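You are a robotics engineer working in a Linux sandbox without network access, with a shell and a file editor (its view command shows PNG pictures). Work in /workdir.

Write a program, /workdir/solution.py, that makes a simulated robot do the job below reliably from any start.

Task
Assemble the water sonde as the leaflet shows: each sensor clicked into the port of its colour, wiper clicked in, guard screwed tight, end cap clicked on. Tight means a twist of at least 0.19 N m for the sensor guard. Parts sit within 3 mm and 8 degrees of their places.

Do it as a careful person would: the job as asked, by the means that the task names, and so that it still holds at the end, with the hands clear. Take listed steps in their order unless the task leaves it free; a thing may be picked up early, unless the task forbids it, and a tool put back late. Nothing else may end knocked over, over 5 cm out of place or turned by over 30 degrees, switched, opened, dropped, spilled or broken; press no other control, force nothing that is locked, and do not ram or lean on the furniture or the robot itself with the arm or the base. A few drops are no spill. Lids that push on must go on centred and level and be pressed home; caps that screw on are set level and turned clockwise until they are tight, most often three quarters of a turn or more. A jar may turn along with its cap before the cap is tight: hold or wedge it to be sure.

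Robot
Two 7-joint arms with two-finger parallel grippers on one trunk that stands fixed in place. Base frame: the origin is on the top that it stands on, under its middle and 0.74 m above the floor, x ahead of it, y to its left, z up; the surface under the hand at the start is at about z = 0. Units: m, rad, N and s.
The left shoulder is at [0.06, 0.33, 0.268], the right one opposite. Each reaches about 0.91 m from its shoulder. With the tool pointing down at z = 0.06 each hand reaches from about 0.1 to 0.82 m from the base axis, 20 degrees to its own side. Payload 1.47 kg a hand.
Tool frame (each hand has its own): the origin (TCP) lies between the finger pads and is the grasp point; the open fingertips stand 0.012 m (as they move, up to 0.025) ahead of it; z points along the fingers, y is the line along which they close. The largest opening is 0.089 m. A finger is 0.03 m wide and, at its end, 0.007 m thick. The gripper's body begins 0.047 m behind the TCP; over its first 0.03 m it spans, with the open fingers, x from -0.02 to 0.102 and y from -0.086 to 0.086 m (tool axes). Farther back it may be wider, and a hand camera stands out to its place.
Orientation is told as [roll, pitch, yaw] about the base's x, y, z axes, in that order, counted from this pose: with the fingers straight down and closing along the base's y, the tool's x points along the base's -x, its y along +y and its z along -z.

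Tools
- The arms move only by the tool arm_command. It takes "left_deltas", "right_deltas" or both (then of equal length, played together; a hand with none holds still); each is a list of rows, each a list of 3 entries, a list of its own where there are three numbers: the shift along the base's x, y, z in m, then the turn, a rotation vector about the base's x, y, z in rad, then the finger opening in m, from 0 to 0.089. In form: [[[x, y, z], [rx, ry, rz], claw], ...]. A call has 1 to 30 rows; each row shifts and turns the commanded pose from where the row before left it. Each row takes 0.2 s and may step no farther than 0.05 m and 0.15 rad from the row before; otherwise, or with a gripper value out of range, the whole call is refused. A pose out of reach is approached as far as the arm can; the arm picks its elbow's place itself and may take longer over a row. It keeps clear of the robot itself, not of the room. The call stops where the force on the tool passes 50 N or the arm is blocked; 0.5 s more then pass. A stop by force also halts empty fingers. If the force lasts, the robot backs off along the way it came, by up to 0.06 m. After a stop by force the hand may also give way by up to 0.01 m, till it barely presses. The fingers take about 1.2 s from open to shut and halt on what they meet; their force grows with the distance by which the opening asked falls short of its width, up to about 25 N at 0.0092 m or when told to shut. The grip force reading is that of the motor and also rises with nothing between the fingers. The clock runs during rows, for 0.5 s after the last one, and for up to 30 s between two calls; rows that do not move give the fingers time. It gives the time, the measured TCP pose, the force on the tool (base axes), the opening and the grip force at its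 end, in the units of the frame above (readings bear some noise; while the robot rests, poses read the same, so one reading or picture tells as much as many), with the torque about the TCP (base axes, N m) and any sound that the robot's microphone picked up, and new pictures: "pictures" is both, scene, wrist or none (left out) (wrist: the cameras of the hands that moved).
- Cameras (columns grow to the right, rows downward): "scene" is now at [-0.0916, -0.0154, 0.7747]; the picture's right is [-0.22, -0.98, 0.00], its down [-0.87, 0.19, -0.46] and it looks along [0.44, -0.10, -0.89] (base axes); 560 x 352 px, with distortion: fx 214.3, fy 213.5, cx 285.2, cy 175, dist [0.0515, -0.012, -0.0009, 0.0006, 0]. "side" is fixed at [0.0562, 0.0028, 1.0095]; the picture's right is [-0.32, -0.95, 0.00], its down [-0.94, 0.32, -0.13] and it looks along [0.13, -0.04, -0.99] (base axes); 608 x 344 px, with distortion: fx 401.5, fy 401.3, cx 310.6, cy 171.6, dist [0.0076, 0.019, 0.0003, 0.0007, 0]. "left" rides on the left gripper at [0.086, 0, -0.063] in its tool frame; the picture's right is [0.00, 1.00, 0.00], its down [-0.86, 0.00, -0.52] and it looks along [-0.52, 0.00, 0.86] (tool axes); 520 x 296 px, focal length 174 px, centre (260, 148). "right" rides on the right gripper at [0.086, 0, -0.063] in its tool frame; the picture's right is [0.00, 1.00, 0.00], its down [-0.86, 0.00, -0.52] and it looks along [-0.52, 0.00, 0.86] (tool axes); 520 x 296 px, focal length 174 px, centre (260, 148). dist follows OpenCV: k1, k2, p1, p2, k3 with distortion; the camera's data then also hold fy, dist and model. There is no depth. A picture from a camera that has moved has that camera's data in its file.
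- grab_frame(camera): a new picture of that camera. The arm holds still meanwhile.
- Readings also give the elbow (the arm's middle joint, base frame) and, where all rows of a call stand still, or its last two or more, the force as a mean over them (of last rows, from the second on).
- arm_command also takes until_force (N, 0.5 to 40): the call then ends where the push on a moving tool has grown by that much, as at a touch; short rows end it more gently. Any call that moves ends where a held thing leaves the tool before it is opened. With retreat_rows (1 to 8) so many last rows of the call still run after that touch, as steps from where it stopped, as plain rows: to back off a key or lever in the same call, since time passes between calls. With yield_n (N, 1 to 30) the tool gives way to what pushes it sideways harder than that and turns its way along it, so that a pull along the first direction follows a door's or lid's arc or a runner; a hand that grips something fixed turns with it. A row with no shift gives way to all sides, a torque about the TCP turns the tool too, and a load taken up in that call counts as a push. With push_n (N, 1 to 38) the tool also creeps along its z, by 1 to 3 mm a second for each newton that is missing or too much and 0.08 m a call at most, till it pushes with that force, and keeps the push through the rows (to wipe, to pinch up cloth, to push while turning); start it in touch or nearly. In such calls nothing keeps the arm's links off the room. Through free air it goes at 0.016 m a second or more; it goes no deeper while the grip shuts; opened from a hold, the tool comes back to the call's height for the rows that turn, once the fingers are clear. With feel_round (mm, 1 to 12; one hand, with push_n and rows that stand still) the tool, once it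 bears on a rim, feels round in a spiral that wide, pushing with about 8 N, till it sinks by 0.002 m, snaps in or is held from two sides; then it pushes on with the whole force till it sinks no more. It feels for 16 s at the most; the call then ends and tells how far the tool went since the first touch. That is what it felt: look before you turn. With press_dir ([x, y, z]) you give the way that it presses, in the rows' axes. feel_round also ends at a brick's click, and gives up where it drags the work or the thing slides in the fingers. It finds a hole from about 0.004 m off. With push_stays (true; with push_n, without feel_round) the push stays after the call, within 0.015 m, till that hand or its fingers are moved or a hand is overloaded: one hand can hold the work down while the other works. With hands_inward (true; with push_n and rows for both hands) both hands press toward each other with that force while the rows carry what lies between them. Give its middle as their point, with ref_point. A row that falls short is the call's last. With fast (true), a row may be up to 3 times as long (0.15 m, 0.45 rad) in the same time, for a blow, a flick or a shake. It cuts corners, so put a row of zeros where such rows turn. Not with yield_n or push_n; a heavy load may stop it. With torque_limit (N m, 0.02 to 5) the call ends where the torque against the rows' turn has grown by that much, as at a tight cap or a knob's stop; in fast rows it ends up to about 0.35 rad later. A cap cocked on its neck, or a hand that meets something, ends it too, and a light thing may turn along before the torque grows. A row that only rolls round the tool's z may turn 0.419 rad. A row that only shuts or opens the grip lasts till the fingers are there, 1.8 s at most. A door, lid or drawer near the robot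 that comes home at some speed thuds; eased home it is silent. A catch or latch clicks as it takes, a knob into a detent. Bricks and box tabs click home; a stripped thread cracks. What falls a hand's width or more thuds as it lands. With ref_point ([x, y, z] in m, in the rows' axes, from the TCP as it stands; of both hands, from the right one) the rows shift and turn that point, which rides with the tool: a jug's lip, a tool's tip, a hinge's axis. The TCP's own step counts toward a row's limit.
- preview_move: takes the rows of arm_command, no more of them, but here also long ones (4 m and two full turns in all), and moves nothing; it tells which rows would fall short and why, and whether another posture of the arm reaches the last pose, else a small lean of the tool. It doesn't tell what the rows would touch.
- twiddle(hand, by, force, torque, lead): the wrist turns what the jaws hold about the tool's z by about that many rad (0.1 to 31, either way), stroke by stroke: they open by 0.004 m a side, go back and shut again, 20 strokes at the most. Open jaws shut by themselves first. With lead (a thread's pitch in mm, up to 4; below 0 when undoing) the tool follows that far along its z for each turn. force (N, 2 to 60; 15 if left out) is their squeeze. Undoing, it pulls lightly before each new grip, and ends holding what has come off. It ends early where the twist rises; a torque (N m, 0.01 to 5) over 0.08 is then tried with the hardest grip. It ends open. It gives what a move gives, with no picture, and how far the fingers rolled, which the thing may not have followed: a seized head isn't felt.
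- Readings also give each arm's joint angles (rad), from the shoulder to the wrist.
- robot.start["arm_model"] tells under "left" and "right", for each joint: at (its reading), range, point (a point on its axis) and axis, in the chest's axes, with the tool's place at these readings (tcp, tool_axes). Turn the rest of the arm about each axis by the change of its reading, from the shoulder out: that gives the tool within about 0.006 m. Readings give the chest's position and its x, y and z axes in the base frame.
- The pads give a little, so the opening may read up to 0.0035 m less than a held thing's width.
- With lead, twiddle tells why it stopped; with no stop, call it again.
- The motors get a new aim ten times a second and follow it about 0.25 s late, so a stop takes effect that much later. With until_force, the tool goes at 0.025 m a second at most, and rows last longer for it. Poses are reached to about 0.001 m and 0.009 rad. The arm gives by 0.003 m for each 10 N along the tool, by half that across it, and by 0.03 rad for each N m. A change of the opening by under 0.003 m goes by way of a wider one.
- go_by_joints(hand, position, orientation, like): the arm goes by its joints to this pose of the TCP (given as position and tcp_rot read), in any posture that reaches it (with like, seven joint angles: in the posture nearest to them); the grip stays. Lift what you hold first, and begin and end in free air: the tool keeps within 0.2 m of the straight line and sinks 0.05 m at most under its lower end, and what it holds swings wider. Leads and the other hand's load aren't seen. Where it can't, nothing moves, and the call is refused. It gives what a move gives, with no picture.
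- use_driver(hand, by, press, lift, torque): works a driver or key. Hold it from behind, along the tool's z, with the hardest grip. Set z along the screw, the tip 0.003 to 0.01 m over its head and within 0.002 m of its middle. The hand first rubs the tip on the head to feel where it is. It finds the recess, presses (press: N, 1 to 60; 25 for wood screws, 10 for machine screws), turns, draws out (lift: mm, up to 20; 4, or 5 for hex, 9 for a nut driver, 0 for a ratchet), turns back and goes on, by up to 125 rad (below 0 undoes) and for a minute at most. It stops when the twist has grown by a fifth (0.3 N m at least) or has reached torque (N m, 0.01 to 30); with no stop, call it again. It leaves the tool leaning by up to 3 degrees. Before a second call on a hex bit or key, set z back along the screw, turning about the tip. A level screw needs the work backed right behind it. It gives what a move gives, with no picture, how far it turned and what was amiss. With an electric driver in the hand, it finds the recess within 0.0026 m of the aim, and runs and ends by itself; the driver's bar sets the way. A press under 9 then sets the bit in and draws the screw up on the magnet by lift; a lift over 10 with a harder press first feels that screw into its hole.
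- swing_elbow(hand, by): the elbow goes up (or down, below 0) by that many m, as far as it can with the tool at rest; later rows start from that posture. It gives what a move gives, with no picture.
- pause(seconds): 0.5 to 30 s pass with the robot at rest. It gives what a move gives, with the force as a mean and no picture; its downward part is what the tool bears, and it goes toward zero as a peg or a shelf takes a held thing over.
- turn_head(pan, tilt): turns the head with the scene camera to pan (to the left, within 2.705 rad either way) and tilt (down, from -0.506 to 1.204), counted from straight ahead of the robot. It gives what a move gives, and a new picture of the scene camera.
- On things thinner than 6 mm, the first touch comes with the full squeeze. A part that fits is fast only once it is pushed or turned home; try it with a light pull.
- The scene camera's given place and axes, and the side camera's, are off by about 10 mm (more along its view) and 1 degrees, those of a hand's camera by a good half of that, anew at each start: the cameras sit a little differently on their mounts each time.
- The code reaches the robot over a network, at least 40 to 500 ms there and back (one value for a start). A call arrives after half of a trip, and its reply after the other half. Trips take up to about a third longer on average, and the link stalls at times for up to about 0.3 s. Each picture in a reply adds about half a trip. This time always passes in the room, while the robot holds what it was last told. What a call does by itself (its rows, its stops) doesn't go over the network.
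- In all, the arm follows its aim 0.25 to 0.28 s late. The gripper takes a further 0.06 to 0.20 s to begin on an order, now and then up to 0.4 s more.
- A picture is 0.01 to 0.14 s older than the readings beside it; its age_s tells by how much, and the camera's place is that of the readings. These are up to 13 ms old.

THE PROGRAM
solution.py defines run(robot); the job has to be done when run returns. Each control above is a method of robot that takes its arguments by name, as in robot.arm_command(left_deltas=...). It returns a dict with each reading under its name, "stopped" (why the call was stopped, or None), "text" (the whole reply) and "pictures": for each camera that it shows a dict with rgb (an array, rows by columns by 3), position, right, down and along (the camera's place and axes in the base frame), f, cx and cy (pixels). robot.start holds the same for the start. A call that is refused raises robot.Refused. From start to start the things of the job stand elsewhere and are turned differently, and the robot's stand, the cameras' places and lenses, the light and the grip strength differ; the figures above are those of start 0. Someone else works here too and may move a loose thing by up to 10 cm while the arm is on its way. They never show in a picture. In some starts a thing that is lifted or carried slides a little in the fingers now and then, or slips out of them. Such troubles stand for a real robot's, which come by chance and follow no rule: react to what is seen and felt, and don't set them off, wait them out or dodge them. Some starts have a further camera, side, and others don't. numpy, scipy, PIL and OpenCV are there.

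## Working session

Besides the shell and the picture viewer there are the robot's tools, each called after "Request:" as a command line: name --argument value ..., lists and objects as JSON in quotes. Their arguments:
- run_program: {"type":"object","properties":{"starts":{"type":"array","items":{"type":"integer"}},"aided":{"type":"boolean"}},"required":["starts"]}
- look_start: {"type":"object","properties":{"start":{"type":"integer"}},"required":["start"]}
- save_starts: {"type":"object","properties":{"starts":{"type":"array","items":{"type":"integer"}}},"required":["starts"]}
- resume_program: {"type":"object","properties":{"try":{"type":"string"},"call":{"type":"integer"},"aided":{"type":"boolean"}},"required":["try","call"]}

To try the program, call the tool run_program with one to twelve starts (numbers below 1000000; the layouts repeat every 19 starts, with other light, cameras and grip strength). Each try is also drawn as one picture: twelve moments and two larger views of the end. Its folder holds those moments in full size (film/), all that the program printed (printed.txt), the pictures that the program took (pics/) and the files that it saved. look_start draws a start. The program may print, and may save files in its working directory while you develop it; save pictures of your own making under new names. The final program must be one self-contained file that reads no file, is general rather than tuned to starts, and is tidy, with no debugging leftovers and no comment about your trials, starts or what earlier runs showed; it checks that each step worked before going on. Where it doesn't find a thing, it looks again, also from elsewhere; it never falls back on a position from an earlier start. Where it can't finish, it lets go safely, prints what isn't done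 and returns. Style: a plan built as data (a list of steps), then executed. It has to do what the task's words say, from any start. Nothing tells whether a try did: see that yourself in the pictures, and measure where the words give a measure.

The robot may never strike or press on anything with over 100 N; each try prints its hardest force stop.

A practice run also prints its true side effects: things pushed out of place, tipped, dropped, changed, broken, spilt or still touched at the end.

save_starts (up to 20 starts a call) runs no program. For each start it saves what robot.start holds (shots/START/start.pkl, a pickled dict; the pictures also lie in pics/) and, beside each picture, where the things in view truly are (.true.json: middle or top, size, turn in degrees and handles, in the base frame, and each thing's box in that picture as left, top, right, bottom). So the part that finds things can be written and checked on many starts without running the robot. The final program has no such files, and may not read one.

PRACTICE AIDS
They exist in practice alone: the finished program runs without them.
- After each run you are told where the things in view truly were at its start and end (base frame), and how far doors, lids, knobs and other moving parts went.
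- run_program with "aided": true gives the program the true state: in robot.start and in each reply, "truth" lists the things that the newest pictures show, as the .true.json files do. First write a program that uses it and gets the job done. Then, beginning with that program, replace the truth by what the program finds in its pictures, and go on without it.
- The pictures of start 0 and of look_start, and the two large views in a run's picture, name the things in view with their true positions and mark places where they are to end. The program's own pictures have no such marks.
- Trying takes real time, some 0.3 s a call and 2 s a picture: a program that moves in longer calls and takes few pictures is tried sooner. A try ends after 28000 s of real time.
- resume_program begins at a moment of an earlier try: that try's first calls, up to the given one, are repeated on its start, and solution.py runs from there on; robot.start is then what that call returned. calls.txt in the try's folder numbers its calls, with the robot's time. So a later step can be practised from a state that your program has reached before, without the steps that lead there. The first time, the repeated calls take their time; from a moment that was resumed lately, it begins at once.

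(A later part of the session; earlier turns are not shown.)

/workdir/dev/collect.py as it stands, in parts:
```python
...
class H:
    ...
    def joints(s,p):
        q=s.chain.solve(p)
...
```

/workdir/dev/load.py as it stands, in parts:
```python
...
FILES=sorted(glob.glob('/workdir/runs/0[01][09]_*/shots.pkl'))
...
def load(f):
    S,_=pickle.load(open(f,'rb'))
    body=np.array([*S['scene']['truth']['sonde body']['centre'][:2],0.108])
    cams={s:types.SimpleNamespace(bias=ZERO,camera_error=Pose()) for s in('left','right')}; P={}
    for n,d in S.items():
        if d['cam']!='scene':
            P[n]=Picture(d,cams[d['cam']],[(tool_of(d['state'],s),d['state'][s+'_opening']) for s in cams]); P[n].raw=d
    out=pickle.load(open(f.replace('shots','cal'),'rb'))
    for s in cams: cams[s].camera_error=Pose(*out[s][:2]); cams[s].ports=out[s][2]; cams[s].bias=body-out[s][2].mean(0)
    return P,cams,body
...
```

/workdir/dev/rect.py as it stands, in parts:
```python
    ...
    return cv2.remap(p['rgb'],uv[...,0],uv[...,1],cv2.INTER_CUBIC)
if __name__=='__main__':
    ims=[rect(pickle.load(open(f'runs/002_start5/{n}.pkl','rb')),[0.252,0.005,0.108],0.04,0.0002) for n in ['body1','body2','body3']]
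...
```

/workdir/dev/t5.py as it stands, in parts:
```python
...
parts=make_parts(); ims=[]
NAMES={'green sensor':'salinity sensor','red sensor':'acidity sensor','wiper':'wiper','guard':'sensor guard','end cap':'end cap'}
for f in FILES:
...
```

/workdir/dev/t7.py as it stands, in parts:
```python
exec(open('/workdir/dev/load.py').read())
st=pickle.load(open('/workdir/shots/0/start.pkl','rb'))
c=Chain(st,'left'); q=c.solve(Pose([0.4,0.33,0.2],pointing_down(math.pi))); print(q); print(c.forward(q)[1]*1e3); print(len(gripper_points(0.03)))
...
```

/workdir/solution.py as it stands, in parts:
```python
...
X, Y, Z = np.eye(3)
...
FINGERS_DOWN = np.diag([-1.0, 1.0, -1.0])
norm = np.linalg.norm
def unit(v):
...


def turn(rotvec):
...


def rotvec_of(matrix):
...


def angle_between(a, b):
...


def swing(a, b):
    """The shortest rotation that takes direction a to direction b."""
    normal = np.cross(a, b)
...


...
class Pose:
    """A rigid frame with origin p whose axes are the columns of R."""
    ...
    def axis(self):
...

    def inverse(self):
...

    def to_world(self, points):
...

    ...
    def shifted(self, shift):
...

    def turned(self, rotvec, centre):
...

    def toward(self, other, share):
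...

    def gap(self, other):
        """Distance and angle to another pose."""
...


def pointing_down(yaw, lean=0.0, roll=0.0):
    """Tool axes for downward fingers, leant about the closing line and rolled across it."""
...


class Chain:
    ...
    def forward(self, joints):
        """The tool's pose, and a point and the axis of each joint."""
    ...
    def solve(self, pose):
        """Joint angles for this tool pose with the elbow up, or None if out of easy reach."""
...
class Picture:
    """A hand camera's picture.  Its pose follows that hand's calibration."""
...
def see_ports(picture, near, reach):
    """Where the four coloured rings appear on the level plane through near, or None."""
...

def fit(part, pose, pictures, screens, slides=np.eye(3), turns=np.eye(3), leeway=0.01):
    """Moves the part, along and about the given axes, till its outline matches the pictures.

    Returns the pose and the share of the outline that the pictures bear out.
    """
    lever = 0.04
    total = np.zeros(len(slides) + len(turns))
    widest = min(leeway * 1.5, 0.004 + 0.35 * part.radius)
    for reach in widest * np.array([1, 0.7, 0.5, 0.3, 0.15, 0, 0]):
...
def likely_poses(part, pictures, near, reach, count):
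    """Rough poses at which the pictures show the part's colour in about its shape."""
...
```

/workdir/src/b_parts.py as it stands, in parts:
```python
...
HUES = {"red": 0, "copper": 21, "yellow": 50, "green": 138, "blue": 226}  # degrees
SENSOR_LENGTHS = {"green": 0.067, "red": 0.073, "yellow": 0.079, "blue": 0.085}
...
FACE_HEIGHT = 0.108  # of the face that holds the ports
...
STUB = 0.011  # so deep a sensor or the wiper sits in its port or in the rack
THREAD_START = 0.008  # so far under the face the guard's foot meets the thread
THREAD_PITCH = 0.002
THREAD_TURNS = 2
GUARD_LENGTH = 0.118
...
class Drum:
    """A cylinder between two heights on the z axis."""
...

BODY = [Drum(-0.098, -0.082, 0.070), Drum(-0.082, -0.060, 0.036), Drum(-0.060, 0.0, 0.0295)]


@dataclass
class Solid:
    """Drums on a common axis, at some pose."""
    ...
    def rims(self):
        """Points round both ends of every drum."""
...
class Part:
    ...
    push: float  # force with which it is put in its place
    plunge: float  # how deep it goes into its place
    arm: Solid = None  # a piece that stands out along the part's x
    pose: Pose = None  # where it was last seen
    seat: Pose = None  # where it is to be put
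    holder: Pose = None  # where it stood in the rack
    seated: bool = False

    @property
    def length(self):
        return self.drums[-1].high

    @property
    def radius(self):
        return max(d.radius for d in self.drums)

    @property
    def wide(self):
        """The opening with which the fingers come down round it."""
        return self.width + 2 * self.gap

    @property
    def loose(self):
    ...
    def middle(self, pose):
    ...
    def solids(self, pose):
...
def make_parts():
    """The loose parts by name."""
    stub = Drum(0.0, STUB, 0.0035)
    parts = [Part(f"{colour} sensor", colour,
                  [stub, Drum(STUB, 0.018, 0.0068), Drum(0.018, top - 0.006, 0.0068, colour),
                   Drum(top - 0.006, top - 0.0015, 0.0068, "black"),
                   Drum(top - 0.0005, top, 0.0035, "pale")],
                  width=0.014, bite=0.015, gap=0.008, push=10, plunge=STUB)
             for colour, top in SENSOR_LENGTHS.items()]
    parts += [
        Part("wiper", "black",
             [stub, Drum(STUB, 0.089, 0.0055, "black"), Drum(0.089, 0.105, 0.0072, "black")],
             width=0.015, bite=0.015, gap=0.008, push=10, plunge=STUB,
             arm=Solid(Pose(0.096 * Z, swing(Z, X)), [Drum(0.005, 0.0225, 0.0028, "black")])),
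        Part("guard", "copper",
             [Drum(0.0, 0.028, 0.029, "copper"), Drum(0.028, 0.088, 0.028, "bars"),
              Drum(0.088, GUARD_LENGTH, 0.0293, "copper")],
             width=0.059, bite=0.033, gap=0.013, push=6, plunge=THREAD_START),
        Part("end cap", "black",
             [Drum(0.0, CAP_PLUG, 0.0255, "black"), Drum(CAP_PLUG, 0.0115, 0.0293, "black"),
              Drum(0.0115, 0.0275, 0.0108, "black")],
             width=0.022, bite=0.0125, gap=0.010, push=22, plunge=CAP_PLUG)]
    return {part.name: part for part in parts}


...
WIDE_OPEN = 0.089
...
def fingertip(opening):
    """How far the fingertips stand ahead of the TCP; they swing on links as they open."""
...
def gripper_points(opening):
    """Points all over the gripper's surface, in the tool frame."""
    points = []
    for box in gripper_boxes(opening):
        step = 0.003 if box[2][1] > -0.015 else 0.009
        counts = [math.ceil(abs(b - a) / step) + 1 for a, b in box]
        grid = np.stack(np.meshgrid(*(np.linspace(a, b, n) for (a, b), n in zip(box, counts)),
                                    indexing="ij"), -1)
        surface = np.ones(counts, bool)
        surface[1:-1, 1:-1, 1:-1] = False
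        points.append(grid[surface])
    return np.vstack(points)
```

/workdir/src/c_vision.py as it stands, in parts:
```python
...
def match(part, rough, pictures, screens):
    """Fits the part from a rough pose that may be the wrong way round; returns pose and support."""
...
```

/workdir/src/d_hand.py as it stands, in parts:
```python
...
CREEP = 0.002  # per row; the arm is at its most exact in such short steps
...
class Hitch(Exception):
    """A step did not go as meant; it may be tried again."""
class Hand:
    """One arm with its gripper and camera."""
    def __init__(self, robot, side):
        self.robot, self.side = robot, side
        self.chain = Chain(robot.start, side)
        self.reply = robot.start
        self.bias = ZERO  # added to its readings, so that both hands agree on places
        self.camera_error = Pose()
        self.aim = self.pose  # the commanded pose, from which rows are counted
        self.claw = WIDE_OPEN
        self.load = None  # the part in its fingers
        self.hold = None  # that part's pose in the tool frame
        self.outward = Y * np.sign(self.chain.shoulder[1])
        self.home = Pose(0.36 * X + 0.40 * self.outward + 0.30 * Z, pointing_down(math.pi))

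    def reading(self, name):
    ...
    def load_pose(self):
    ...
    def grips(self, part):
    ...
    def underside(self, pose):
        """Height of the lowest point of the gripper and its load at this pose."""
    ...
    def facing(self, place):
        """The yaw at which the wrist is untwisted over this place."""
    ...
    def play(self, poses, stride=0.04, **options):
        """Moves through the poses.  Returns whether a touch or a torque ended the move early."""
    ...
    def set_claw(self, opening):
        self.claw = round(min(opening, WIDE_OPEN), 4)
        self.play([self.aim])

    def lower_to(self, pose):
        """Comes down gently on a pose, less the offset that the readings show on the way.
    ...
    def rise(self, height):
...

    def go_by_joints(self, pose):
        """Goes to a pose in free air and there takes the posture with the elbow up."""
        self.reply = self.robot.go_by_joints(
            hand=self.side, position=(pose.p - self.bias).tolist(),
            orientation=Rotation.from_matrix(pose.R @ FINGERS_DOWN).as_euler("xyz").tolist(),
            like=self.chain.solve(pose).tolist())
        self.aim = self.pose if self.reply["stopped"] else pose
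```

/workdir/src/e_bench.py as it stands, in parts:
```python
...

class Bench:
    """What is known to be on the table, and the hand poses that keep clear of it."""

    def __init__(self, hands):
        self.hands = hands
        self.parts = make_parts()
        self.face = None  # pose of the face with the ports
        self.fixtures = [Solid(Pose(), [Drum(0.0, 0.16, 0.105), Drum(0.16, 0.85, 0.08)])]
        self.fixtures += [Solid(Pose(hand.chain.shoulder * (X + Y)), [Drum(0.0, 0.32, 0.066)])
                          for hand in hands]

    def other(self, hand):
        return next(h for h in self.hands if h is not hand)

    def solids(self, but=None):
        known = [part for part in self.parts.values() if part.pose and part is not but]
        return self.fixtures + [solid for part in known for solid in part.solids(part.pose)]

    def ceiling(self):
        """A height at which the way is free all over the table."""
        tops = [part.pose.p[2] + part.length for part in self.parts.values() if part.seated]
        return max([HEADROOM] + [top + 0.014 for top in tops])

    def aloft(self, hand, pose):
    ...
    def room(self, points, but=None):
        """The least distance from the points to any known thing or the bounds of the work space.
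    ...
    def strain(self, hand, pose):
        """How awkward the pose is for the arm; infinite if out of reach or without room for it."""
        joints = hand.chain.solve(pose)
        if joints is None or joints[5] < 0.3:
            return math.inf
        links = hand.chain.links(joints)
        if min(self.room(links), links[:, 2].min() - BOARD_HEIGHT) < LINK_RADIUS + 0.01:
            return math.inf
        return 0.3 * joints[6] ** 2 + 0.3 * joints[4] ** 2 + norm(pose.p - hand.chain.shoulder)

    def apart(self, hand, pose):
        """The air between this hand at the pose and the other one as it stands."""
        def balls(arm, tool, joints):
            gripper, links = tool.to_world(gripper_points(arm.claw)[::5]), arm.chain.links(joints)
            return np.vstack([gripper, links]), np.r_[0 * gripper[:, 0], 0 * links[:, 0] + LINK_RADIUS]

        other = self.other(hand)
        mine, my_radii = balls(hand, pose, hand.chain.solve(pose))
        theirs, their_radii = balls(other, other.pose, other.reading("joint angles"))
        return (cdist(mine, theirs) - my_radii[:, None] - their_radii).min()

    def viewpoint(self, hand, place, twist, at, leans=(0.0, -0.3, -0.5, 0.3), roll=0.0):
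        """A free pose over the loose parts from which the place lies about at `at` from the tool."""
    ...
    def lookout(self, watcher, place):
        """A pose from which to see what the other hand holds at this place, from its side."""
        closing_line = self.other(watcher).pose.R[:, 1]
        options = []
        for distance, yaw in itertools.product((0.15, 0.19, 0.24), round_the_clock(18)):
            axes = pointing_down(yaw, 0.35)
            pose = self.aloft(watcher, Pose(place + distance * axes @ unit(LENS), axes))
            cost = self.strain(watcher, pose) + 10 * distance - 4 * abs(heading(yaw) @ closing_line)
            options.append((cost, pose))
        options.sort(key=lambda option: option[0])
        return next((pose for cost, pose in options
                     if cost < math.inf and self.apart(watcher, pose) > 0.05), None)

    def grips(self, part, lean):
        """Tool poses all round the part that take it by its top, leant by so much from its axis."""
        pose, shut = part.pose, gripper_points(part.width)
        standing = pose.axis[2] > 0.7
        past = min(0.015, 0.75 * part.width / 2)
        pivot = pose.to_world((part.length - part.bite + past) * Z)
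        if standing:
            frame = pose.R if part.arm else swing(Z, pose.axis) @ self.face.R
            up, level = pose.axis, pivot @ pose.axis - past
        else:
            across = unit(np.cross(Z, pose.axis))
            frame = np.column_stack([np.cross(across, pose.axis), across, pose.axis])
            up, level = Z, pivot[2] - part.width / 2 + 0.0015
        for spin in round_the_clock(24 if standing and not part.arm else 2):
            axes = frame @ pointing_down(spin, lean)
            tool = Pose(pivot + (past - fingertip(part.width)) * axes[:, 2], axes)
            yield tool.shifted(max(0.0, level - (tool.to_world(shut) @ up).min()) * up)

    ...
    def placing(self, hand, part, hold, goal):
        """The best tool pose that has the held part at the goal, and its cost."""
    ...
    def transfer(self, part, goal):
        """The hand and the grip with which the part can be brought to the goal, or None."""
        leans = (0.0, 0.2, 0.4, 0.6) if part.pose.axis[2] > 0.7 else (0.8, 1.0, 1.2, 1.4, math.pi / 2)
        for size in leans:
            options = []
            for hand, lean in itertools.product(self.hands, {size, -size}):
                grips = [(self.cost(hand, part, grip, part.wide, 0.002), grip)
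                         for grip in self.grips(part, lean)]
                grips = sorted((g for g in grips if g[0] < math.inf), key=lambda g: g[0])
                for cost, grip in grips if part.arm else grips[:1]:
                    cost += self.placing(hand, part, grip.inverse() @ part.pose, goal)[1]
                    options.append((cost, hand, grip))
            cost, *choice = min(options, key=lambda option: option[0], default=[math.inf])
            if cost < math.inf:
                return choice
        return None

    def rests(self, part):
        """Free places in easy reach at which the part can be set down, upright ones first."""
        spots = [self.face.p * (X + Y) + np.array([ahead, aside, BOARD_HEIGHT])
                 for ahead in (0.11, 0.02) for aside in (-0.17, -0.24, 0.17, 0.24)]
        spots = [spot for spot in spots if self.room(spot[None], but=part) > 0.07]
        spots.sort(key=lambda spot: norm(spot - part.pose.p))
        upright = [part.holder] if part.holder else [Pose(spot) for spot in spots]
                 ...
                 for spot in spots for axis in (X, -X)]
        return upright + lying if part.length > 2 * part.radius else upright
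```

```bash
cd /workdir && sed -i 's/pointing_down(yaw, 0.35)/pointing_down(yaw, -0.35)/; s/gripper_points(arm.claw)\[::5\]/gripper_points(arm.claw)[::3]/' src/e_bench.py && sed -i 's/step = 0.003 if box\[2\]\[1\] > -0.015 else 0.009/step = 0.004 if box[2][1] > -0.005 else 0.013/' src/b_parts.py && cat > src/f_job.py <<'E'


# ---------------------------------------------------------------------------- the job

SURE = 0.5  # support from which a part counts as seen
TIGHT = 0.19  # N m
TIGHTENING = 0.30  # N m

# Places (ahead, outward) from which each hand looks over its half of the table.
SURVEY = [(0.38, 0.18), (0.44, 0.42), (0.30, 0.50), (0.48, 0.16), (0.28, 0.17)]

# Twist, lean and roll of the tool, and where the ports are to lie from it.
CALIBRATION = [(0.0, 0.0, 0.0, (0.02, 0.0, 0.12)),
               (-1.6, 0.0, 0.0, (0.06, 0.0, 0.055)),
               (-0.8, 0.0, 0.35, (0.03, -0.05, 0.065)),
               (0.0, -0.45, 0.0, (0.075, 0.0, 0.07)),
               (0.0, 0.3, 0.0, (-0.02, 0.0, 0.06)),
               (0.8, 0.0, -0.35, (0.03, 0.05, 0.065)),
               (1.6, 0.0, 0.0, (0.06, 0.0, 0.055))]


class Job:
    """The steps of the assembly and the skills that they share."""

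    def __init__(self, robot):
        self.robot = robot
        self.hands = [Hand(robot, "left"), Hand(robot, "right")]
        self.bench = Bench(self.hands)
        self.parts = self.bench.parts
        self.screwed = 0.0  # how far the guard has been turned on its thread

    # ------------------------------------------------------------ getting about

    def travel(self, hand, goal):
        """Goes up, over everything on the way that the joints find easiest, and down."""
        start, end = (self.bench.aloft(hand, pose) for pose in (hand.aim, goal))
        first, last = hand.chain.solve(start), hand.chain.solve(end)
        way = []
        if first is not None and last is not None:
            count = math.ceil(abs(last - first).max() / 0.12)
            for share in np.arange(1, count) / count:
                pose = hand.chain.forward(first + share * (last - first))[0]
                pose.p[2] = start.toward(end, share).p[2]
                way.append(self.bench.aloft(hand, pose))
        hand.play([start, *way, end, goal])

    def park(self, hand):
        if hand.aim.gap(hand.home)[0] > 0.01:
            self.travel(hand, hand.home)
        if hand.claw < WIDE_OPEN:
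            hand.set_claw(WIDE_OPEN)
        if abs(hand.reading("joint angles") - hand.chain.solve(hand.home)).max() > 0.3:
            hand.go_by_joints(hand.home)

    def call_on(self, hand):
        """Leaves the table to this hand."""
        self.park(self.bench.other(hand))

    # ------------------------------------------------------------ finding things

    def look(self, hand):
        data = self.robot.grab_frame(camera=hand.side)["pictures"][hand.side]
        return Picture(data, hand, [(h.pose, float(h.reading("opening"))) for h in self.hands])

    def surveys(self):
        """Pairs of pictures of the whole table, each pair from other places."""
        for hand in self.hands:
            self.park(hand)
        for ahead, outward in SURVEY:
            pictures = []
            for hand in self.hands:
                self.call_on(hand)
                self.travel(hand, Pose(ahead * X + outward * hand.outward + 0.30 * Z, hand.home.R))
                pictures.append(self.look(hand))
            yield pictures

    def look_round(self, place):
        """Close pictures of a place from three sides."""
        def viewpoints(hand):
            poses = [self.bench.viewpoint(hand, place, twist, (0.005, 0.0, 0.1))
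                     for twist in (-0.9, 0.0, 0.9)]
            return [pose for pose in poses if pose]

        by_distance = sorted(self.hands, key=lambda hand: norm(place - hand.chain.shoulder))
        hand, poses = max(((hand, viewpoints(hand)) for hand in by_distance),
                          key=lambda option: len(option[1]))
        self.call_on(hand)
        pictures = []
        for pose in poses:
            self.travel(hand, pose)
            pictures.append(self.look(hand))
        return pictures

    def sightings(self, part, pictures, near, reach):
        """Poses at which the pictures may show the part, with their support, the best first."""
        others = self.bench.solids(but=part)
        roughs = list(likely_poses(part, pictures, near, reach, 4))
        found = [match(part, rough, pictures, others) for rough in roughs + [part.pose] if rough]
        found = [(pose, share) for pose, share in found
                 if self.bench.room(part.middle(pose)[None], but=part) > 0.003
                 and part.solids(pose)[0].rims()[:, 2].min() > -0.008]
        return sorted(found, key=lambda sighting: -sighting[1])

    def recognise(self, part, pictures, near, reach):
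        """Notes where the part is if the pictures clearly show it; returns whether they do."""
        found = self.sightings(part, pictures, near, reach)
        if found and found[0][1] > SURE:
            part.pose = found[0][0]
            return True
        return False

    def places_to_look(self, part):
        if part.pose:
            yield from [part.middle(part.pose)] * 2
        for pictures in self.surveys():
            for pose, share in self.sightings(part, pictures, *TABLE)[:2]:
                if share > 0.6 * SURE:
                    yield part.middle(pose)

    def find(self, part):
        """Measures the part's pose from close by."""
        for place in self.places_to_look(part):
            for _ in range(3):
                pictures = self.look_round(place)
                if len(pictures) < 2 or not self.recognise(part, pictures, place, 0.14):
                    break
                place, last = part.middle(part.pose), place
                if norm(place - last) < 0.03:
                    if angle_between(part.pose.axis, Z) < part.plumb:
                        part.pose = part.pose.turned(rotvec_of(swing(part.pose.axis, Z)), place)
                        part.pose = fit(part, part.pose, pictures, self.bench.solids(but=part),
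                                        turns=Z[None], leeway=0.002)[0]
                    return
        raise Hitch(f"the {part.name} is nowhere to be seen")

    def still_there(self, part, pictures):
        """Whether the pictures show the part where it is thought to be."""
        return fit(part, part.pose, pictures, self.bench.solids(but=part), leeway=0.001)[1] > 0.3

    def inspect(self, hand, trifle):
        """Checks with both cameras how the hand's load sits; a slide under a trifle is ignored."""
        part, watcher, tool = hand.load, self.bench.other(hand), hand.pose
        if watcher.aim.gap(watcher.home)[0] < 0.01:
            if post := self.bench.lookout(watcher, part.middle(hand.load_pose)):
                self.travel(watcher, post)
        pictures = [self.look(h) for h in self.hands]
        others = self.bench.solids(but=part)

        def fitted(start):
            return fit(part, start, pictures, others, slides=tool.R.T[[0, 2]],
                       turns=np.array([tool.R[:, 1], start.axis]), leeway=0.005)

        pose, share = fitted(hand.load_pose)
        if share < 1.3 * SURE:
            pads = tool.to_world((fingertip(part.width) - part.bite / 2) * Z)
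            starts = [hand.load_pose.turned(tilt * tool.R[:, 1], pads).shifted(-drop * Z)
                      for tilt in np.linspace(-1.0, 1.0, 21) for drop in (0.0, 0.008)]
            pose, share = max(map(fitted, starts), key=lambda found: found[1])
        if share > 0.8 * SURE:
            distance, angle = hand.load_pose.gap(pose)
            if max(distance, angle * 0.03) > trifle:
                hand.hold = tool.inverse() @ pose

    # ------------------------------------------------------------ handling things

    def pick(self, hand, part, grip):
        self.call_on(hand)
        hand.claw = part.wide
        self.travel(hand, self.bench.aloft(hand, grip.shifted(0.05 * Z)))
        guard = self.parts["guard"]
        pictures = [self.look(hand)]
        if not self.still_there(part, pictures):
            raise Hitch(f"the {part.name} is no longer where it was")
        if part is not guard and not guard.seated and not self.still_there(guard, pictures):
            self.recognise(guard, pictures, grip.p, 0.14)
            if self.bench.cost(hand, part, grip, part.wide, 0.0) == math.inf:
                raise Hitch("the guard is now in the way")
        if not hand.lower_to(grip) and hand.pose.p[2] > grip.p[2] + 0.004:
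            raise Hitch(f"the fingers met something on their way down to the {part.name}")
        if not self.still_there(part, [self.look(hand)]):
            raise Hitch(f"the {part.name} is not between the fingers")
        hand.grasp(part)
        hand.rise(0.016)

    def let_go(self, hand):
        part = hand.load
        part.pose, hand.load = hand.load_pose, None
        hand.withdraw(part, self.bench.ceiling())

    def put(self, hand, goal, plunge, push):
        """Looks how the load sits, lowers it on the goal and presses; returns how high it stays."""
        part = hand.load
        tool = hand.lined_up(goal)
        if hand.lower_to(tool.shifted((plunge + 0.003) * Z)):
            hand.play([hand.aim.shifted(-(plunge + 0.016) * Z)], CREEP, until_force=push)
        return hand.load_pose.p[2] - goal.p[2]

    def carry(self, hand, goal):
        tool, cost = self.bench.placing(hand, hand.load, hand.hold, goal)
        if cost == math.inf:
            raise Hitch(f"the {hand.load.name} sits too badly in the fingers")
        self.travel(hand, self.bench.aloft(hand, tool))

    def set_down(self, hand, rest):
        """Puts the load aside, so that it can be gripped anew."""
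        part = hand.load
        for _ in range(3):
            self.carry(hand, rest)
            self.inspect(hand, 0.001)
            self.call_on(hand)
            if self.put(hand, rest, STUB, 5) < 0.006:
                return self.let_go(hand)
        raise Hitch(f"the {part.name} could not be set down")

    def fetch(self, part):
        """Takes the part in a grip with which it can be put in its place; returns the hand."""
        for _ in range(3):
            self.find(part)
            goals = [part.seat] if part.pose.axis[2] > 0.7 else []
            for goal in goals + self.bench.rests(part):
                if choice := self.bench.transfer(part, goal):
                    break
            else:
                raise Hitch(f"the {part.name} lies where no hand can grip it")
            hand, grip = choice
            self.pick(hand, part, grip)
            if goal is part.seat:
                return hand
            self.set_down(hand, goal)
        raise Hitch(f"the {part.name} could not be stood upright")

    def recover(self):
        """Gets both hands empty and out of the way after a hitch."""
        for hand in self.hands:
            if hand.load and not hand.grips(hand.load):
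                hand.load.pose, hand.load = Pose(hand.load_pose.p * (X + Y)), None
        for hand in sorted(self.hands, key=lambda h: (h.load is not None, -abs(h.pose.p[1]))):
            if part := hand.load:
                rests = [rest for rest in self.bench.rests(part)
                         if self.bench.placing(hand, part, hand.hold, rest)[1] < math.inf]
                self.set_down(hand, rests[0])
            self.park(hand)

    # ------------------------------------------------------------ the steps

    def unfold(self):
        for hand in sorted(self.hands, key=lambda h: -h.pose.p @ h.outward):
            hand.go_by_joints(hand.home)
        if any(hand.pose.gap(hand.home)[0] > 0.02 for hand in self.hands):
            raise Hitch("the arms did not reach their starting posture")

    def measure_ports(self, hand, near):
        """Calibrates the hand's camera on the ports; returns their places, or None."""
        self.call_on(hand)
        sightings = []
        for twist, lean, roll, at in CALIBRATION:
            if pose := self.bench.viewpoint(hand, near, twist, at, [lean], roll):
                self.travel(hand, pose)
                picture = self.look(hand)
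                if (rings := see_ports(picture, near, 0.055)) is not None:
                    sightings.append((picture, rings))
        if len(sightings) < 5:
            return None
        ports, miss = calibrate(hand, sightings)
        return ports if miss < 1.0 else None

    def find_sonde(self):
        """Finds the ports, calibrates both cameras on them, and so learns each part's place."""
        left, right = self.hands
        for picture in itertools.chain.from_iterable(self.surveys()):
            rings = see_ports(picture, 0.28 * X + FACE_HEIGHT * Z, (0.17, 0.35))
            if rings is None:
                continue
            self.bench.face = Pose(rings.mean(0))
            if (ports := self.measure_ports(left, rings.mean(0))) is None:
                continue
            if (again := self.measure_ports(right, ports.mean(0))) is not None:
                right.add_bias((ports - again).mean(0))
                return self.bench.place_sonde(ports)
        raise Hitch("the sonde's ports are nowhere to be seen")

    def take_stock(self):
        """Finds all the loose parts, so that the hands can keep clear of them."""
        racked = [part for part in self.parts.values() if part.plunge == STUB]
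        coloured = [part for part in self.parts.values() if part.colour in HUES]
        for pictures in self.surveys():
            for part in coloured + [self.parts["end cap"]]:
                if not part.pose:
                    self.recognise(part, pictures, *TABLE)
            if all(part.pose for part in coloured):
                break
        else:
            raise Hitch("not all parts are to be seen")
        rack = np.mean([part.middle(part.pose) for part in racked if part.pose], 0)
        pictures = self.look_round(rack)
        for part in racked:
            if not self.recognise(part, pictures, rack, 0.14):
                self.find(part)
            part.holder = Pose(part.pose.p, swing(part.pose.axis, Z) @ part.pose.R)
        self.bench.fixtures += [Solid(part.holder, RACK) for part in racked]

    def install(self, name):
        """Puts a part in its place: the guard on the start of its thread, the others till they click."""
        part = self.parts[name]
        hand = self.fetch(part)
        for trifle in (0.0015, 0.0, 0.0, 0.0):
            self.carry(hand, part.seat)
            self.inspect(hand, trifle)
            height = self.put(hand, part.seat, part.plunge, part.push)
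            if hand.clicked if name != "guard" else height < 0.003:
                part.seated = True
                self.let_go(hand)
                return
        raise Hitch(f"the {name} does not go in")

    def screw_guard(self):
        guard, face = self.parts["guard"], self.bench.face
        hand = min(self.hands, key=lambda h: abs(norm(face.p - h.chain.shoulder) - 0.46))
        self.call_on(hand)
        for _ in range(10):
            top = guard.seat.p + (GUARD_LENGTH - self.screwed / (2 * math.pi) * THREAD_PITCH) * Z
            grip = Pose(top - (guard.bite - fingertip(guard.width) - 0.003) * Z,
                        pointing_down(hand.facing(top) + 1.3))
            hand.claw = guard.wide
            self.travel(hand, self.bench.aloft(hand, grip))
            if not hand.lower_to(grip):
                raise Hitch("the fingers met something on their way down to the guard")
            hand.set_claw(0.0)
            if not hand.grips(guard):
                raise Hitch("the guard is not between the fingers")
            before = hand.pose
            rest = hand.twist()
            tight = hand.play([hand.aim.turned(-2.6 * Z, hand.aim.p)], push_n=4, torque_limit=0.15)
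            torque = 0
            if tight:
                for _ in range(15):
                    torque = hand.twist() - rest
                    if torque > TIGHTENING:
                        break
                    hand.play([hand.aim.turned(-0.06 * Z, hand.aim.p)])
            self.screwed += before.gap(hand.pose)[1]
            hand.withdraw(guard, self.bench.ceiling())
            if torque > (TIGHT + TIGHTENING) / 2:
                return
        raise Hitch("the guard does not get tight")

    def clear_away(self):
        for hand in self.hands:
            self.park(hand)


TABLE = (0.3 * X, (0.28, 0.75))


@dataclass(frozen=True)
class Step:
    words: str
    action: callable
    arguments: tuple = ()


PLAN = [
    Step("bring the arms into their working posture", Job.unfold),
    Step("find the sonde's ports", Job.find_sonde),
    Step("find the loose parts", Job.take_stock),
    *(Step(f"click the {colour} sensor into the {colour} port", Job.install, (f"{colour} sensor",))
      for colour in SENSOR_LENGTHS),
    Step("click the wiper in", Job.install, ("wiper",)),
    Step("set the guard on its thread", Job.install, ("guard",)),
    Step("screw the guard tight", Job.screw_guard),
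    Step("click the end cap on", Job.install, ("end cap",)),
    Step("take the hands away", Job.clear_away),
]


def run(robot):
    job = Job(robot)
    for number, step in enumerate(PLAN):
        for _ in range(4):
            try:
                step.action(job, *step.arguments)
                break
            except (Hitch, robot.Refused) as hitch:
                print(f"While trying to {step.words}: {hitch}.")
                job.recover()
        else:
            print("Not done: " + "; ".join(step.words for step in PLAN[number:]) + ".")
            return
    print("The sonde is assembled.")
E
python - <<'E'
s=open('/workdir/src/d_hand.py').read()
s=s.replace('''    def go_by_joints(self''','''    def grasp(self, part):
        """Shuts the fingers on the part, which they bring midway between them."""
        hold = self.pose.inverse() @ part.pose
        self.set_claw(0.0)
        if not self.grips(part):
            self.set_claw(part.wide)
            raise Hitch(f"the fingers did not get hold of the {part.name}")
        pinch = hold.to_world((part.length - part.bite / 2) * Z)
        square = swing(hold.axis, unit(hold.axis * (X + Z)))
        self.load, self.hold = part, hold.turned(rotvec_of(square), pinch).shifted(-pinch * Y)

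    def lined_up(self, goal):
        """The tool pose nearest to the present one that has the load at the goal."""
        now = self.aim @ self.hold
        if not (self.load.arm and goal is self.load.seat):
            goal = Pose(goal.p, swing(now.axis, goal.axis) @ now.R)
        return goal @ self.hold.inverse()

    def withdraw(self, part, height):
        """Lets go of the part and lifts the fingers off it."""
        self.set_claw(part.loose)
        self.rise(max(part.bite + 0.012, height - self.underside(self.aim)))
        self.claw = WIDE_OPEN

    def twist(self):
        """The torque on the tool about the vertical, as a mean of several readings."""
        torques = []
        for _ in range(3):
            self.reply = self.robot.pause(seconds=0.5)
            torques.append(self.reading("moment")[2])
        return np.mean(torques)

    def add_bias(self, shift):
        self.bias, self.aim = self.bias + shift, self.aim.shifted(shift)

    def go_by_joints(self''').replace('self.claw = round(min(opening, WIDE_OPEN), 4)','self.claw = opening')
open('/workdir/src/d_hand.py','w').write(s)
s=open('/workdir/src/b_parts.py').read()
s=s.replace('''Drum(-0.060, 0.0, 0.0295)]
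''','''Drum(-0.060, 0.0, 0.0295)]
RACK = [Drum(-0.005, STUB - 0.002, 0.019)]  # its stretch round one hole
''').replace('''    @property
    def wide(self''','''    @property
    def plumb(self):
        """The tilt that is too slight to be told from standing upright."""
        return 0.003 / self.length

    @property
    def wide(self''')
open('/workdir/src/b_parts.py','w').write(s)
s=open('/workdir/src/e_bench.py').read()
s=s.replace('''    def other(self''','''    def place_sonde(self, ports):
        """Sets every part's seat.  As in the leaflet, the wiper points between green and blue."""
        centre, port = ports.mean(0), dict(zip(SENSOR_LENGTHS, ports))
        between = port["green"] + port["blue"] - 2 * centre
        self.face = Pose(centre, turn(math.atan2(between[1], between[0]) * Z))
        self.fixtures.append(Solid(self.face, BODY))
        guard_top = centre + (GUARD_LENGTH - THREAD_START - THREAD_TURNS * THREAD_PITCH) * Z
        for part in self.parts.values():
            mouth = guard_top if part.name == "end cap" else port.get(part.colour, centre)
            part.seat = Pose(mouth - part.plunge * Z, self.face.R)

    def other(self''').replace("part.pose.p[2] + part.length for","part.seat.p[2] + part.length for")
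open('/workdir/src/e_bench.py','w').write(s)
E
cat > dev/hook.py <<'E'


# ======== development hook ========
import pickle as _pk, time as _time, traceback as _tb
np.set_printoptions(precision=1, suppress=True, linewidth=200)
_N={'green sensor':'salinity sensor','red sensor':'acidity sensor','yellow sensor':'turbidity sensor','blue sensor':'oxygen sensor','wiper':'wiper','guard':'sensor guard','end cap':'end cap'}
_T={}; _S={'t':0,'n':0,'pics':[],'events':[],'job':None}
_LOG=open('dev.log','w')
def _log(*a): print('%6.1f c%d p%d'%(_S['t'],_S['n'],len(_S['pics'])),*a,file=_LOG,flush=True)
class _Spy:
    def __init__(s,r): s.r=r; s.start=r.start; s.Refused=r.Refused; _T.update({t['name']:t for t in r.start.get('truth',[])})
    def __getattr__(s,k):
        def f(**kw):
            if k=='arm_command' and _S.get('peek'): kw=dict(kw,pictures='wrist')
            rep=getattr(s.r,k)(**kw); _S['n']+=1; _S['t']=rep.get('t',_S['t'])
            _T.update({t['name']:t for t in rep.get('truth',[]) or []})
            if rep.get('heard'): _log('   heard',rep['heard'])
            if rep.get('stopped') and 'asked' not in rep['stopped']: _log('   STOP',rep['stopped'])
            for kk in rep:
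                if 'out of reach' in kk: _log('   ',kk[:6],rep[kk])
            for side in('left','right'):
                if side+'_force' in rep and norm(rep[side+'_force'])>14: _log('   FORCE',side,rep[side+'_force'])
                if side+'_elbow' in rep and norm(np.array(rep[side+'_elbow'][:2])-[-0.06,0])<0.22: _log('   ELBOW',side,rep[side+'_elbow'])
            return rep
        return f
def _err(part,pose):
    t=_T.get(_N[part.name]); m=part.middle(pose)+(0.0075*pose.R[:,0] if part.arm else 0)
    s='at %s tilt %.1f'%((m*1e3).round(),math.degrees(angle_between(pose.axis,Z)))
    if part.arm: s+=' yaw %.0f'%math.degrees(math.atan2(pose.R[1,0],pose.R[0,0]))
    return s+(' | err %s T%s Y%s'%((m-t['centre'])*1e3,t['tilt'],t['yaw']) if t else '')
def _event(kind,part,pose,n): _S['events'].append((kind,part.name,pose.p,pose.R,len(_S['pics'])-n,len(_S['pics']),{q.name:(q.pose.p,q.pose.R) for q in _S['job'].parts.values() if q.pose}))
def _wrap(cls,name,after,before=None):
    old=getattr(cls,name)
    def new(self,*a,**k):
        b=before(self,*a) if before else None
        r=old(self,*a,**k); after(self,r,b,*a); return r
    setattr(cls,name,new)
_init=Picture.__init__
def _pinit(self,data,hand,grippers):
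    _init(self,data,hand,grippers); _S['pics'].append((dict(data),hand.side,[(g.p,g.R,o) for g,o in grippers],dict(_T)))
Picture.__init__=_pinit
_fit=fit
def fit(*a,**k):
    r=_fit(*a,**k); _S.setdefault('fits',[]).append(r); return r
def _clear(*a): _S['fits']=[]
_wrap(Job,'sightings',lambda s,r,b,part,pics,*a:(_log('  see',part.name,' '.join('%.2f'%q for p,q in r[:3]),_err(part,r[0][0]) if r else ''),r and _event('see',part,r[0][0],len(pics))))
_wrap(Job,'find',lambda s,r,b,part:_log('  found',part.name,_err(part,part.pose)))
_wrap(Job,'still_there',lambda s,r,b,part,pics:(_log('  there',part.name,'%.2f'%_S['fits'][-1][1]),_event('there',part,part.pose,len(pics))))
def _insp(s,r,b,hand,*a):
    p,q=max(_S['fits'],key=lambda f:f[1])
    _log('  inspect n%d q%.2f foot moved'%(len(_S['fits']),q),(p.p-b.p)@hand.pose.R*1e3,'rot',rotvec_of(p.R@b.R.T)@hand.pose.R*57.3,'TAKEN' if hand.load_pose.gap(b)[0]>1e-6 else '',_err(hand.load,p)); _event('inspect',hand.load,p,2)
_wrap(Job,'inspect',_insp,lambda s,hand,*a:(_clear(),hand.load_pose)[1])
_wrap(Job,'put',lambda s,r,b,hand,goal,*a:_log('  put left %.1f mm, off'%(r*1e3),(hand.load_pose.p-goal.p)[:2]*1e3,'F',hand.reading('force'),_err(hand.load,hand.load_pose)))
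_wrap(Hand,'grasp',lambda s,r,b,part:_log('  grasp',s.side,'rot',s.reading('tcp_rot')*57.3,'q',s.reading('joint angles'),'open',s.reading('opening'),'foot',s.hold.p*1e3,_err(part,s.load_pose)))
_cal=calibrate
def calibrate(hand,sg):
    r=_cal(hand,sg); _log('  cal',hand.side,len(sg),r[0].mean(0)*1e3,'miss %.2f'%r[1],hand.camera_error.p*1e3); return r
_hinit=Hitch.__init__
def _h(self,*a): _hinit(self,*a); _log('HITCH',*a)
Hitch.__init__=_h
def _stepper(st):
    def f(job,*a): _S['job']=job; _log(st.words); return getattr(job,st.action.__name__)(*a)
    return replace(st,action=f)
PLAN=[_stepper(st) for st in PLAN]
_run=run
def run(robot):
    try: _run(_Spy(robot))
    except Exception: _log(_tb.format_exc()); raise
    finally:
        j=_S['job']; _log('END')
        _pk.dump((_S['pics'],_S['events'],{h.side:(h.bias,h.camera_error.p,h.camera_error.R) for h in j.hands},j.bench.face and (j.bench.face.p,j.bench.face.R)),open('dev.pkl','wb'))
E
cat > dev/build.sh <<'E'
#!/bin/sh
cd /workdir; cat src/*.py "$@" > solution.py; python -m py_compile solution.py; wc -l solution.py
E
chmod +x dev/build.sh; dev/build.sh dev/hook.py
cat > dev/t8.py <<'E'
exec(open('/workdir/dev/load.py').read())
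st=pickle.load(open('/workdir/shots/0/start.pkl','rb'))
import sys
def scene(T):
    job=Job(types.SimpleNamespace(start=st)); b=job.bench
    c=np.array([*T['sonde body']['centre'][:2],0.108]); k=0.01167
    b.place_sonde(c+k*np.array([[-1,-1,0],[-1,1,0],[1,1,0],[1,-1,0]]))
    for n,dy in(('green sensor',.119),('yellow sensor',.157),('wiper',.195),('blue sensor',.233),('red sensor',.271)):
        p=b.parts[n]; p.pose=p.holder=Pose([c[0],c[1]+dy,0.015],b.face.R); b.fixtures.append(Solid(p.holder,RACK))
    g=T['sensor guard']; ax=Z if g['tilt']<10 else (-X if g['centre'][0]<0.2 else -Y)
    b.parts['guard'].pose=Pose(np.array(g['centre'])-0.059*ax,swing(Z,ax))
    g=T['end cap']; ax=turn(X*math.radians(g['tilt']))@Z
    b.parts['end cap'].pose=Pose(np.array(g['centre'])-0.014*ax,swing(Z,ax))
    return job
def eul(p): return (Rotation.from_matrix(p.R@FINGERS_DOWN).as_euler('xyz')*57.3).round()
if __name__=='__main__':
  for f in FILES:
    job=scene(pickle.load(open(f,'rb'))[0]['scene']['truth']); b=job.bench; out=f.split('/')[-2]
    for p in b.parts.values():
        t=time.time(); goals=([p.seat] if p.pose.axis[2]>0.7 else [])+b.rests(p)
        for i,g in enumerate(goals):
            if ch:=b.transfer(p,g): break
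        if ch:
            h,grip=ch; tool,c=b.placing(h,p,grip.inverse()@p.pose,g)
            out+=' |%s %s%d %s>%s %.0fs'%(p.name[:2],h.side[0],i,eul(grip),eul(tool),time.time()-t)
        else: out+=' |%s NONE'%p.name
        p.pose=p.seat; p.seated=True
    print(out.replace('. ',' ').replace('.]',']').replace('-0 ','0 ').replace('  ',' ').replace('  ',' ').replace('[ 0 0','[').replace('[0 0','['),flush=True)
E
timeout 550 python dev/t8.py
```

```text
1458 solution.py
009_start3 |gr r0 [ -90]>[ -135] 1s |re l0 [ 105]>[ 90] 1s |ye r0 [ -90]>[ -180] 1s |bl l0 [ 105]>[ 90] 1s |wi l0 [ 90]>[ 90] 0s |guard NONE |en r0 [ -165]>[ -135] 1s
010_start0 |gr r0 [ -90]>[ -135] 1s |re l0 [ 105]>[ 90] 1s |ye r0 [ -90]>[ -180] 1s |bl l0 [ 105]>[ 90] 1s |wi r0 [ -90]>[ -90] 0s |gu r0 [ -165]>[ -90] 1s |en r0 [ 0 -23 150]>[ 0 -23 -135] 4s
010_start10 |gr r0 [ -90]>[ -135] 1s |re l0 [ 105]>[ 90] 1s |ye r0 [ -90]>[ -180] 1s |bl l0 [ 105]>[ 90] 1s |wi r0 [ -90]>[ -90] 0s |gu r0 [ 0 -44 90]>[ 0 46 180] 1s |en r0 [ 180]>[ -135] 1s
010_start11 |gr r0 [ -90]>[ -135] 1s |re l0 [ 105]>[ 90] 1s |ye r0 [ -90]>[ -180] 1s |bl l0 [ 105]>[ 90] 1s |wi r0 [ -90]>[ -90] 0s |gu r0 [ -165]>[ -90] 1s |en r0 [-10 -27 123]>[ 0 -11 -135] 4s
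010_start26 |gr l0 [ 105]>[ 120] 1s |re r0 [ -90]>[ -90] 1s |ye l0 [ 90]>[ 180] 1s |bl r0 [ -90]>[ -90] 1s |wi l0 [ 90]>[ 90] 0s |gu r0 [ -165]>[ -90] 1s |en r0 [ 0 -23 -150]>[ 0 -23 -120] 2s
010_start33 |gr r0 [ -90]>[ -135] 1s |re l0 [ 105]>[ 90] 1s |ye r0 [ -90]>[ -180] 1s |bl l0 [ 105]>[ 90] 1s |wi l0 [ 90]>[ 90] 0s |gu r0 [ 180]>[ -90] 1s |en l0 [ -18 -6 -162]>[ 0 -11 120] 2s
010_start4 |gr l0 [ 180]>[ 120] 1s |re l0 [ 0 -11 -120]>[ 0 -11 90] 2s |ye r0 [ 0 -11 -90]>[ 0 -11 -180] 1s |bl r0 [ -90]>[ -90] 1s |wi l0 [ 90]>[ 90] 0s |gu l0 [ 0 -11 180]>[ 0 -11 120] 2s |en l0 [ 0 -7 90]>[ 0 11 120] 3s
010_start8 |gr l0 [ 105]>[ 135] 1s |re l0 [ 105]>[ 90] 1s |ye l0 [ 0 -11 105]>[ 0 -11 -180] 1s |bl r0 [ -90]>[ -90] 1s |wi r0 [ -90]>[ -90] 0s |gu r0 [ -105]>[ -90] 1s |en r0 [ -150]>[ -120] 1s
010_start9 |gr l0 [ 105]>[ 135] 1s |re l0 [ 105]>[ 90] 1s |ye l0 [ 90]>[ 180] 1s |bl r0 [ -90]>[ -90] 1s |wi r0 [ -90]>[ -90] 0s |gu l0 [ 120]>[ 120] 1s |en l0 [-21 -16 170]>[ 0 -11 135] 3s
```

```bash
cd /workdir && python - <<'E'
s=open('src/e_bench.py').read()
s=s.replace('''        joints = hand.chain.solve(pose)
        if joints is None or''','''        joints = hand.chain.solve(pose) if pose.p @ hand.outward > -0.19 else None
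        if joints is None or''')
s=s.replace("0.3 * joints[4] ** 2 + norm(pose.p - hand.chain.shoulder)","0.3 * joints[4] ** 2 + 6 * norm(pose.p - hand.chain.shoulder)")
s=s.replace("self.strain(watcher, pose) + 10 * distance - 4 *","self.strain(watcher, pose) + 20 * distance - 5 *")
s=s.replace('''    def grips(self, part, lean):
        """Tool poses all round the part that take it by its top, leant by so much from its axis."""''','''    def grips(self, part, lean, by_middle):
        """Tool poses all round the part's top or middle, leant by so much from its axis."""''')
s=s.replace('''        pivot = pose.to_world((part.length - part.bite + past) * Z)
''','''        pivot = part.middle(pose) if by_middle else pose.to_world((part.length - part.bite + past) * Z)
''')
s=s.replace('''        leans = (0.0, 0.2, 0.4, 0.6) if part.pose.axis[2] > 0.7 else (0.8, 1.0, 1.2, 1.4, math.pi / 2)
        for size in leans:
''','''        if part.pose.axis[2] > 0.7:
            leans = (0.0, 0.2, 0.4, 0.6)
        else:
            leans = (0.8, 1.0, 1.2) if goal.axis[2] > 0.7 else (1.57, 1.85, 1.3, 2.1, 1.05)
        for size in leans:
''').replace("self.grips(part, lean)]","self.grips(part, lean, by_middle=goal.axis[2] < 0.7)]")
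s=s.replace("return upright + lying if part.length > 2 * part.radius else upright","return upright if part.pose.axis[2] > 0.7 else upright + lying")
open('src/e_bench.py','w').write(s)
E
sed -i 's/0.40 \* self.outward/0.45 * self.outward/' src/d_hand.py; timeout 550 python dev/t8.py | sed 's/|\(gr\|re\|ye\|bl\|wi\) l0 \[ -\?[0-9]*\]>[^|]*//g'; dev/build.sh dev/hook.py
```

```text
009_start3 |gu r2 [ 0 -30 180]>[ 0 -30 0] 1s |en r0 [ -165]>[ -135] 1s
010_start0 |gr r0 [ -90]>[ -135] 1s |ye r0 [ -90]>[ -180] 1s |gu r0 [ -165]>[ -90] 1s |en r0 [ 0 -23 150]>[ 0 -23 -135] 2s
010_start10 |gr r0 [ -90]>[ -135] 1s |ye r0 [ -90]>[ -180] 1s |gu r0 [ 0 -44 90]>[ 0 46 180] 1s |en r0 [ 180]>[ -135] 1s
010_start11 |gr r0 [ -90]>[ -135] 1s |ye r0 [ -90]>[ -180] 1s |gu r0 [ -165]>[ -90] 1s |en r0 [-10 -27 123]>[ 0 -11 -135] 2s
010_start26 |re l0 [ 0 -11 105]>[ 0 -11 90] 1s |bl l0 [ 0 -11 90]>[ 0 -11 90] 1s |gu r0 [ -165]>[ -90] 1s |en r0 [ 0 -23 -150]>[ 0 -23 -120] 2s
010_start33 |gu r0 [ 180]>[ -90] 1s |en r0 [ -20 -22 -172]>[ 0 -23 -135] 2s
010_start4 |re l0 [ 0 -11 -120]>[ 0 -11 90] 1s |ye l0 [ 0 23 -120]>[ 0 23 180] 2s |bl l0 [ 0 -11 -120]>[ 0 -11 90] 1s |gu l0 [ 0 -11 180]>[ 0 -11 120] 2s |en r0 [-19 -26 173]>[ 0 -23 -120] 2s
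010_start8 |ye l0 [ 0 -11 105]>[ 0 -11 -180] 1s |gu l0 [ 0 -11 165]>[ 0 -11 120] 2s |en r0 [ -150]>[ -120] 1s
010_start9 |gu r0 [ -135]>[ -90] 1s |en r0 [ -18 -11 -144]>[ 0 -23 -120] 2s
1461 solution.py
```

```bash
cd /workdir && python - <<'E'
s=open('src/e_bench.py').read()
a=s.index('        for size in leans:\n'); b=s.index('    def rests(')
s=s[:a]+'''        for size, hand in itertools.product(leans, self.nearest_first(part.pose.p)):
            options = []
            for lean in {size, -size}:
                grips = [(self.cost(hand, part, grip, part.wide, 0.002), grip)
                         for grip in self.grips(part, lean, by_middle=goal.axis[2] < 0.7)]
                for cost, grip in cheapest_first(grips)[:2 if part.arm else 1]:
                    cost += self.placing(hand, part, grip.inverse() @ part.pose, goal)[1]
                    options.append((cost, grip))
            for _, grip in cheapest_first(options):
                return hand, grip
        return None

'''+s[b:]
s=s.replace('''

class Bench:''','''

def cheapest_first(options):
    """Those pairs of a cost and a choice whose cost is finite, in its order."""
    return sorted((option for option in options if option[0] < math.inf), key=lambda o: o[0])


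class Bench:''')
s=s.replace('''        options.sort(key=lambda option: option[0])
        return next((pose for cost, pose in options
                     if cost < math.inf and self.apart(watcher, pose) > 0.05), None)''','''        return next((pose for _, pose in cheapest_first(options)
                     if self.apart(watcher, pose) > 0.05), None)''')
s=s.replace('''    def solids(self, but''','''    def nearest_first(self, place):
        return sorted(self.hands, key=lambda hand: norm(place - hand.chain.shoulder))

    def solids(self, but''')
open('src/e_bench.py','w').write(s)
s=open('src/f_job.py').read()
s=s.replace('''        by_distance = sorted(self.hands, key=lambda hand: norm(place - hand.chain.shoulder))
''','').replace("for hand in by_distance)","for hand in self.bench.nearest_first(place))")
open('src/f_job.py','w').write(s)
E
dev/build.sh dev/hook.py
```

```text
1465 solution.py
```

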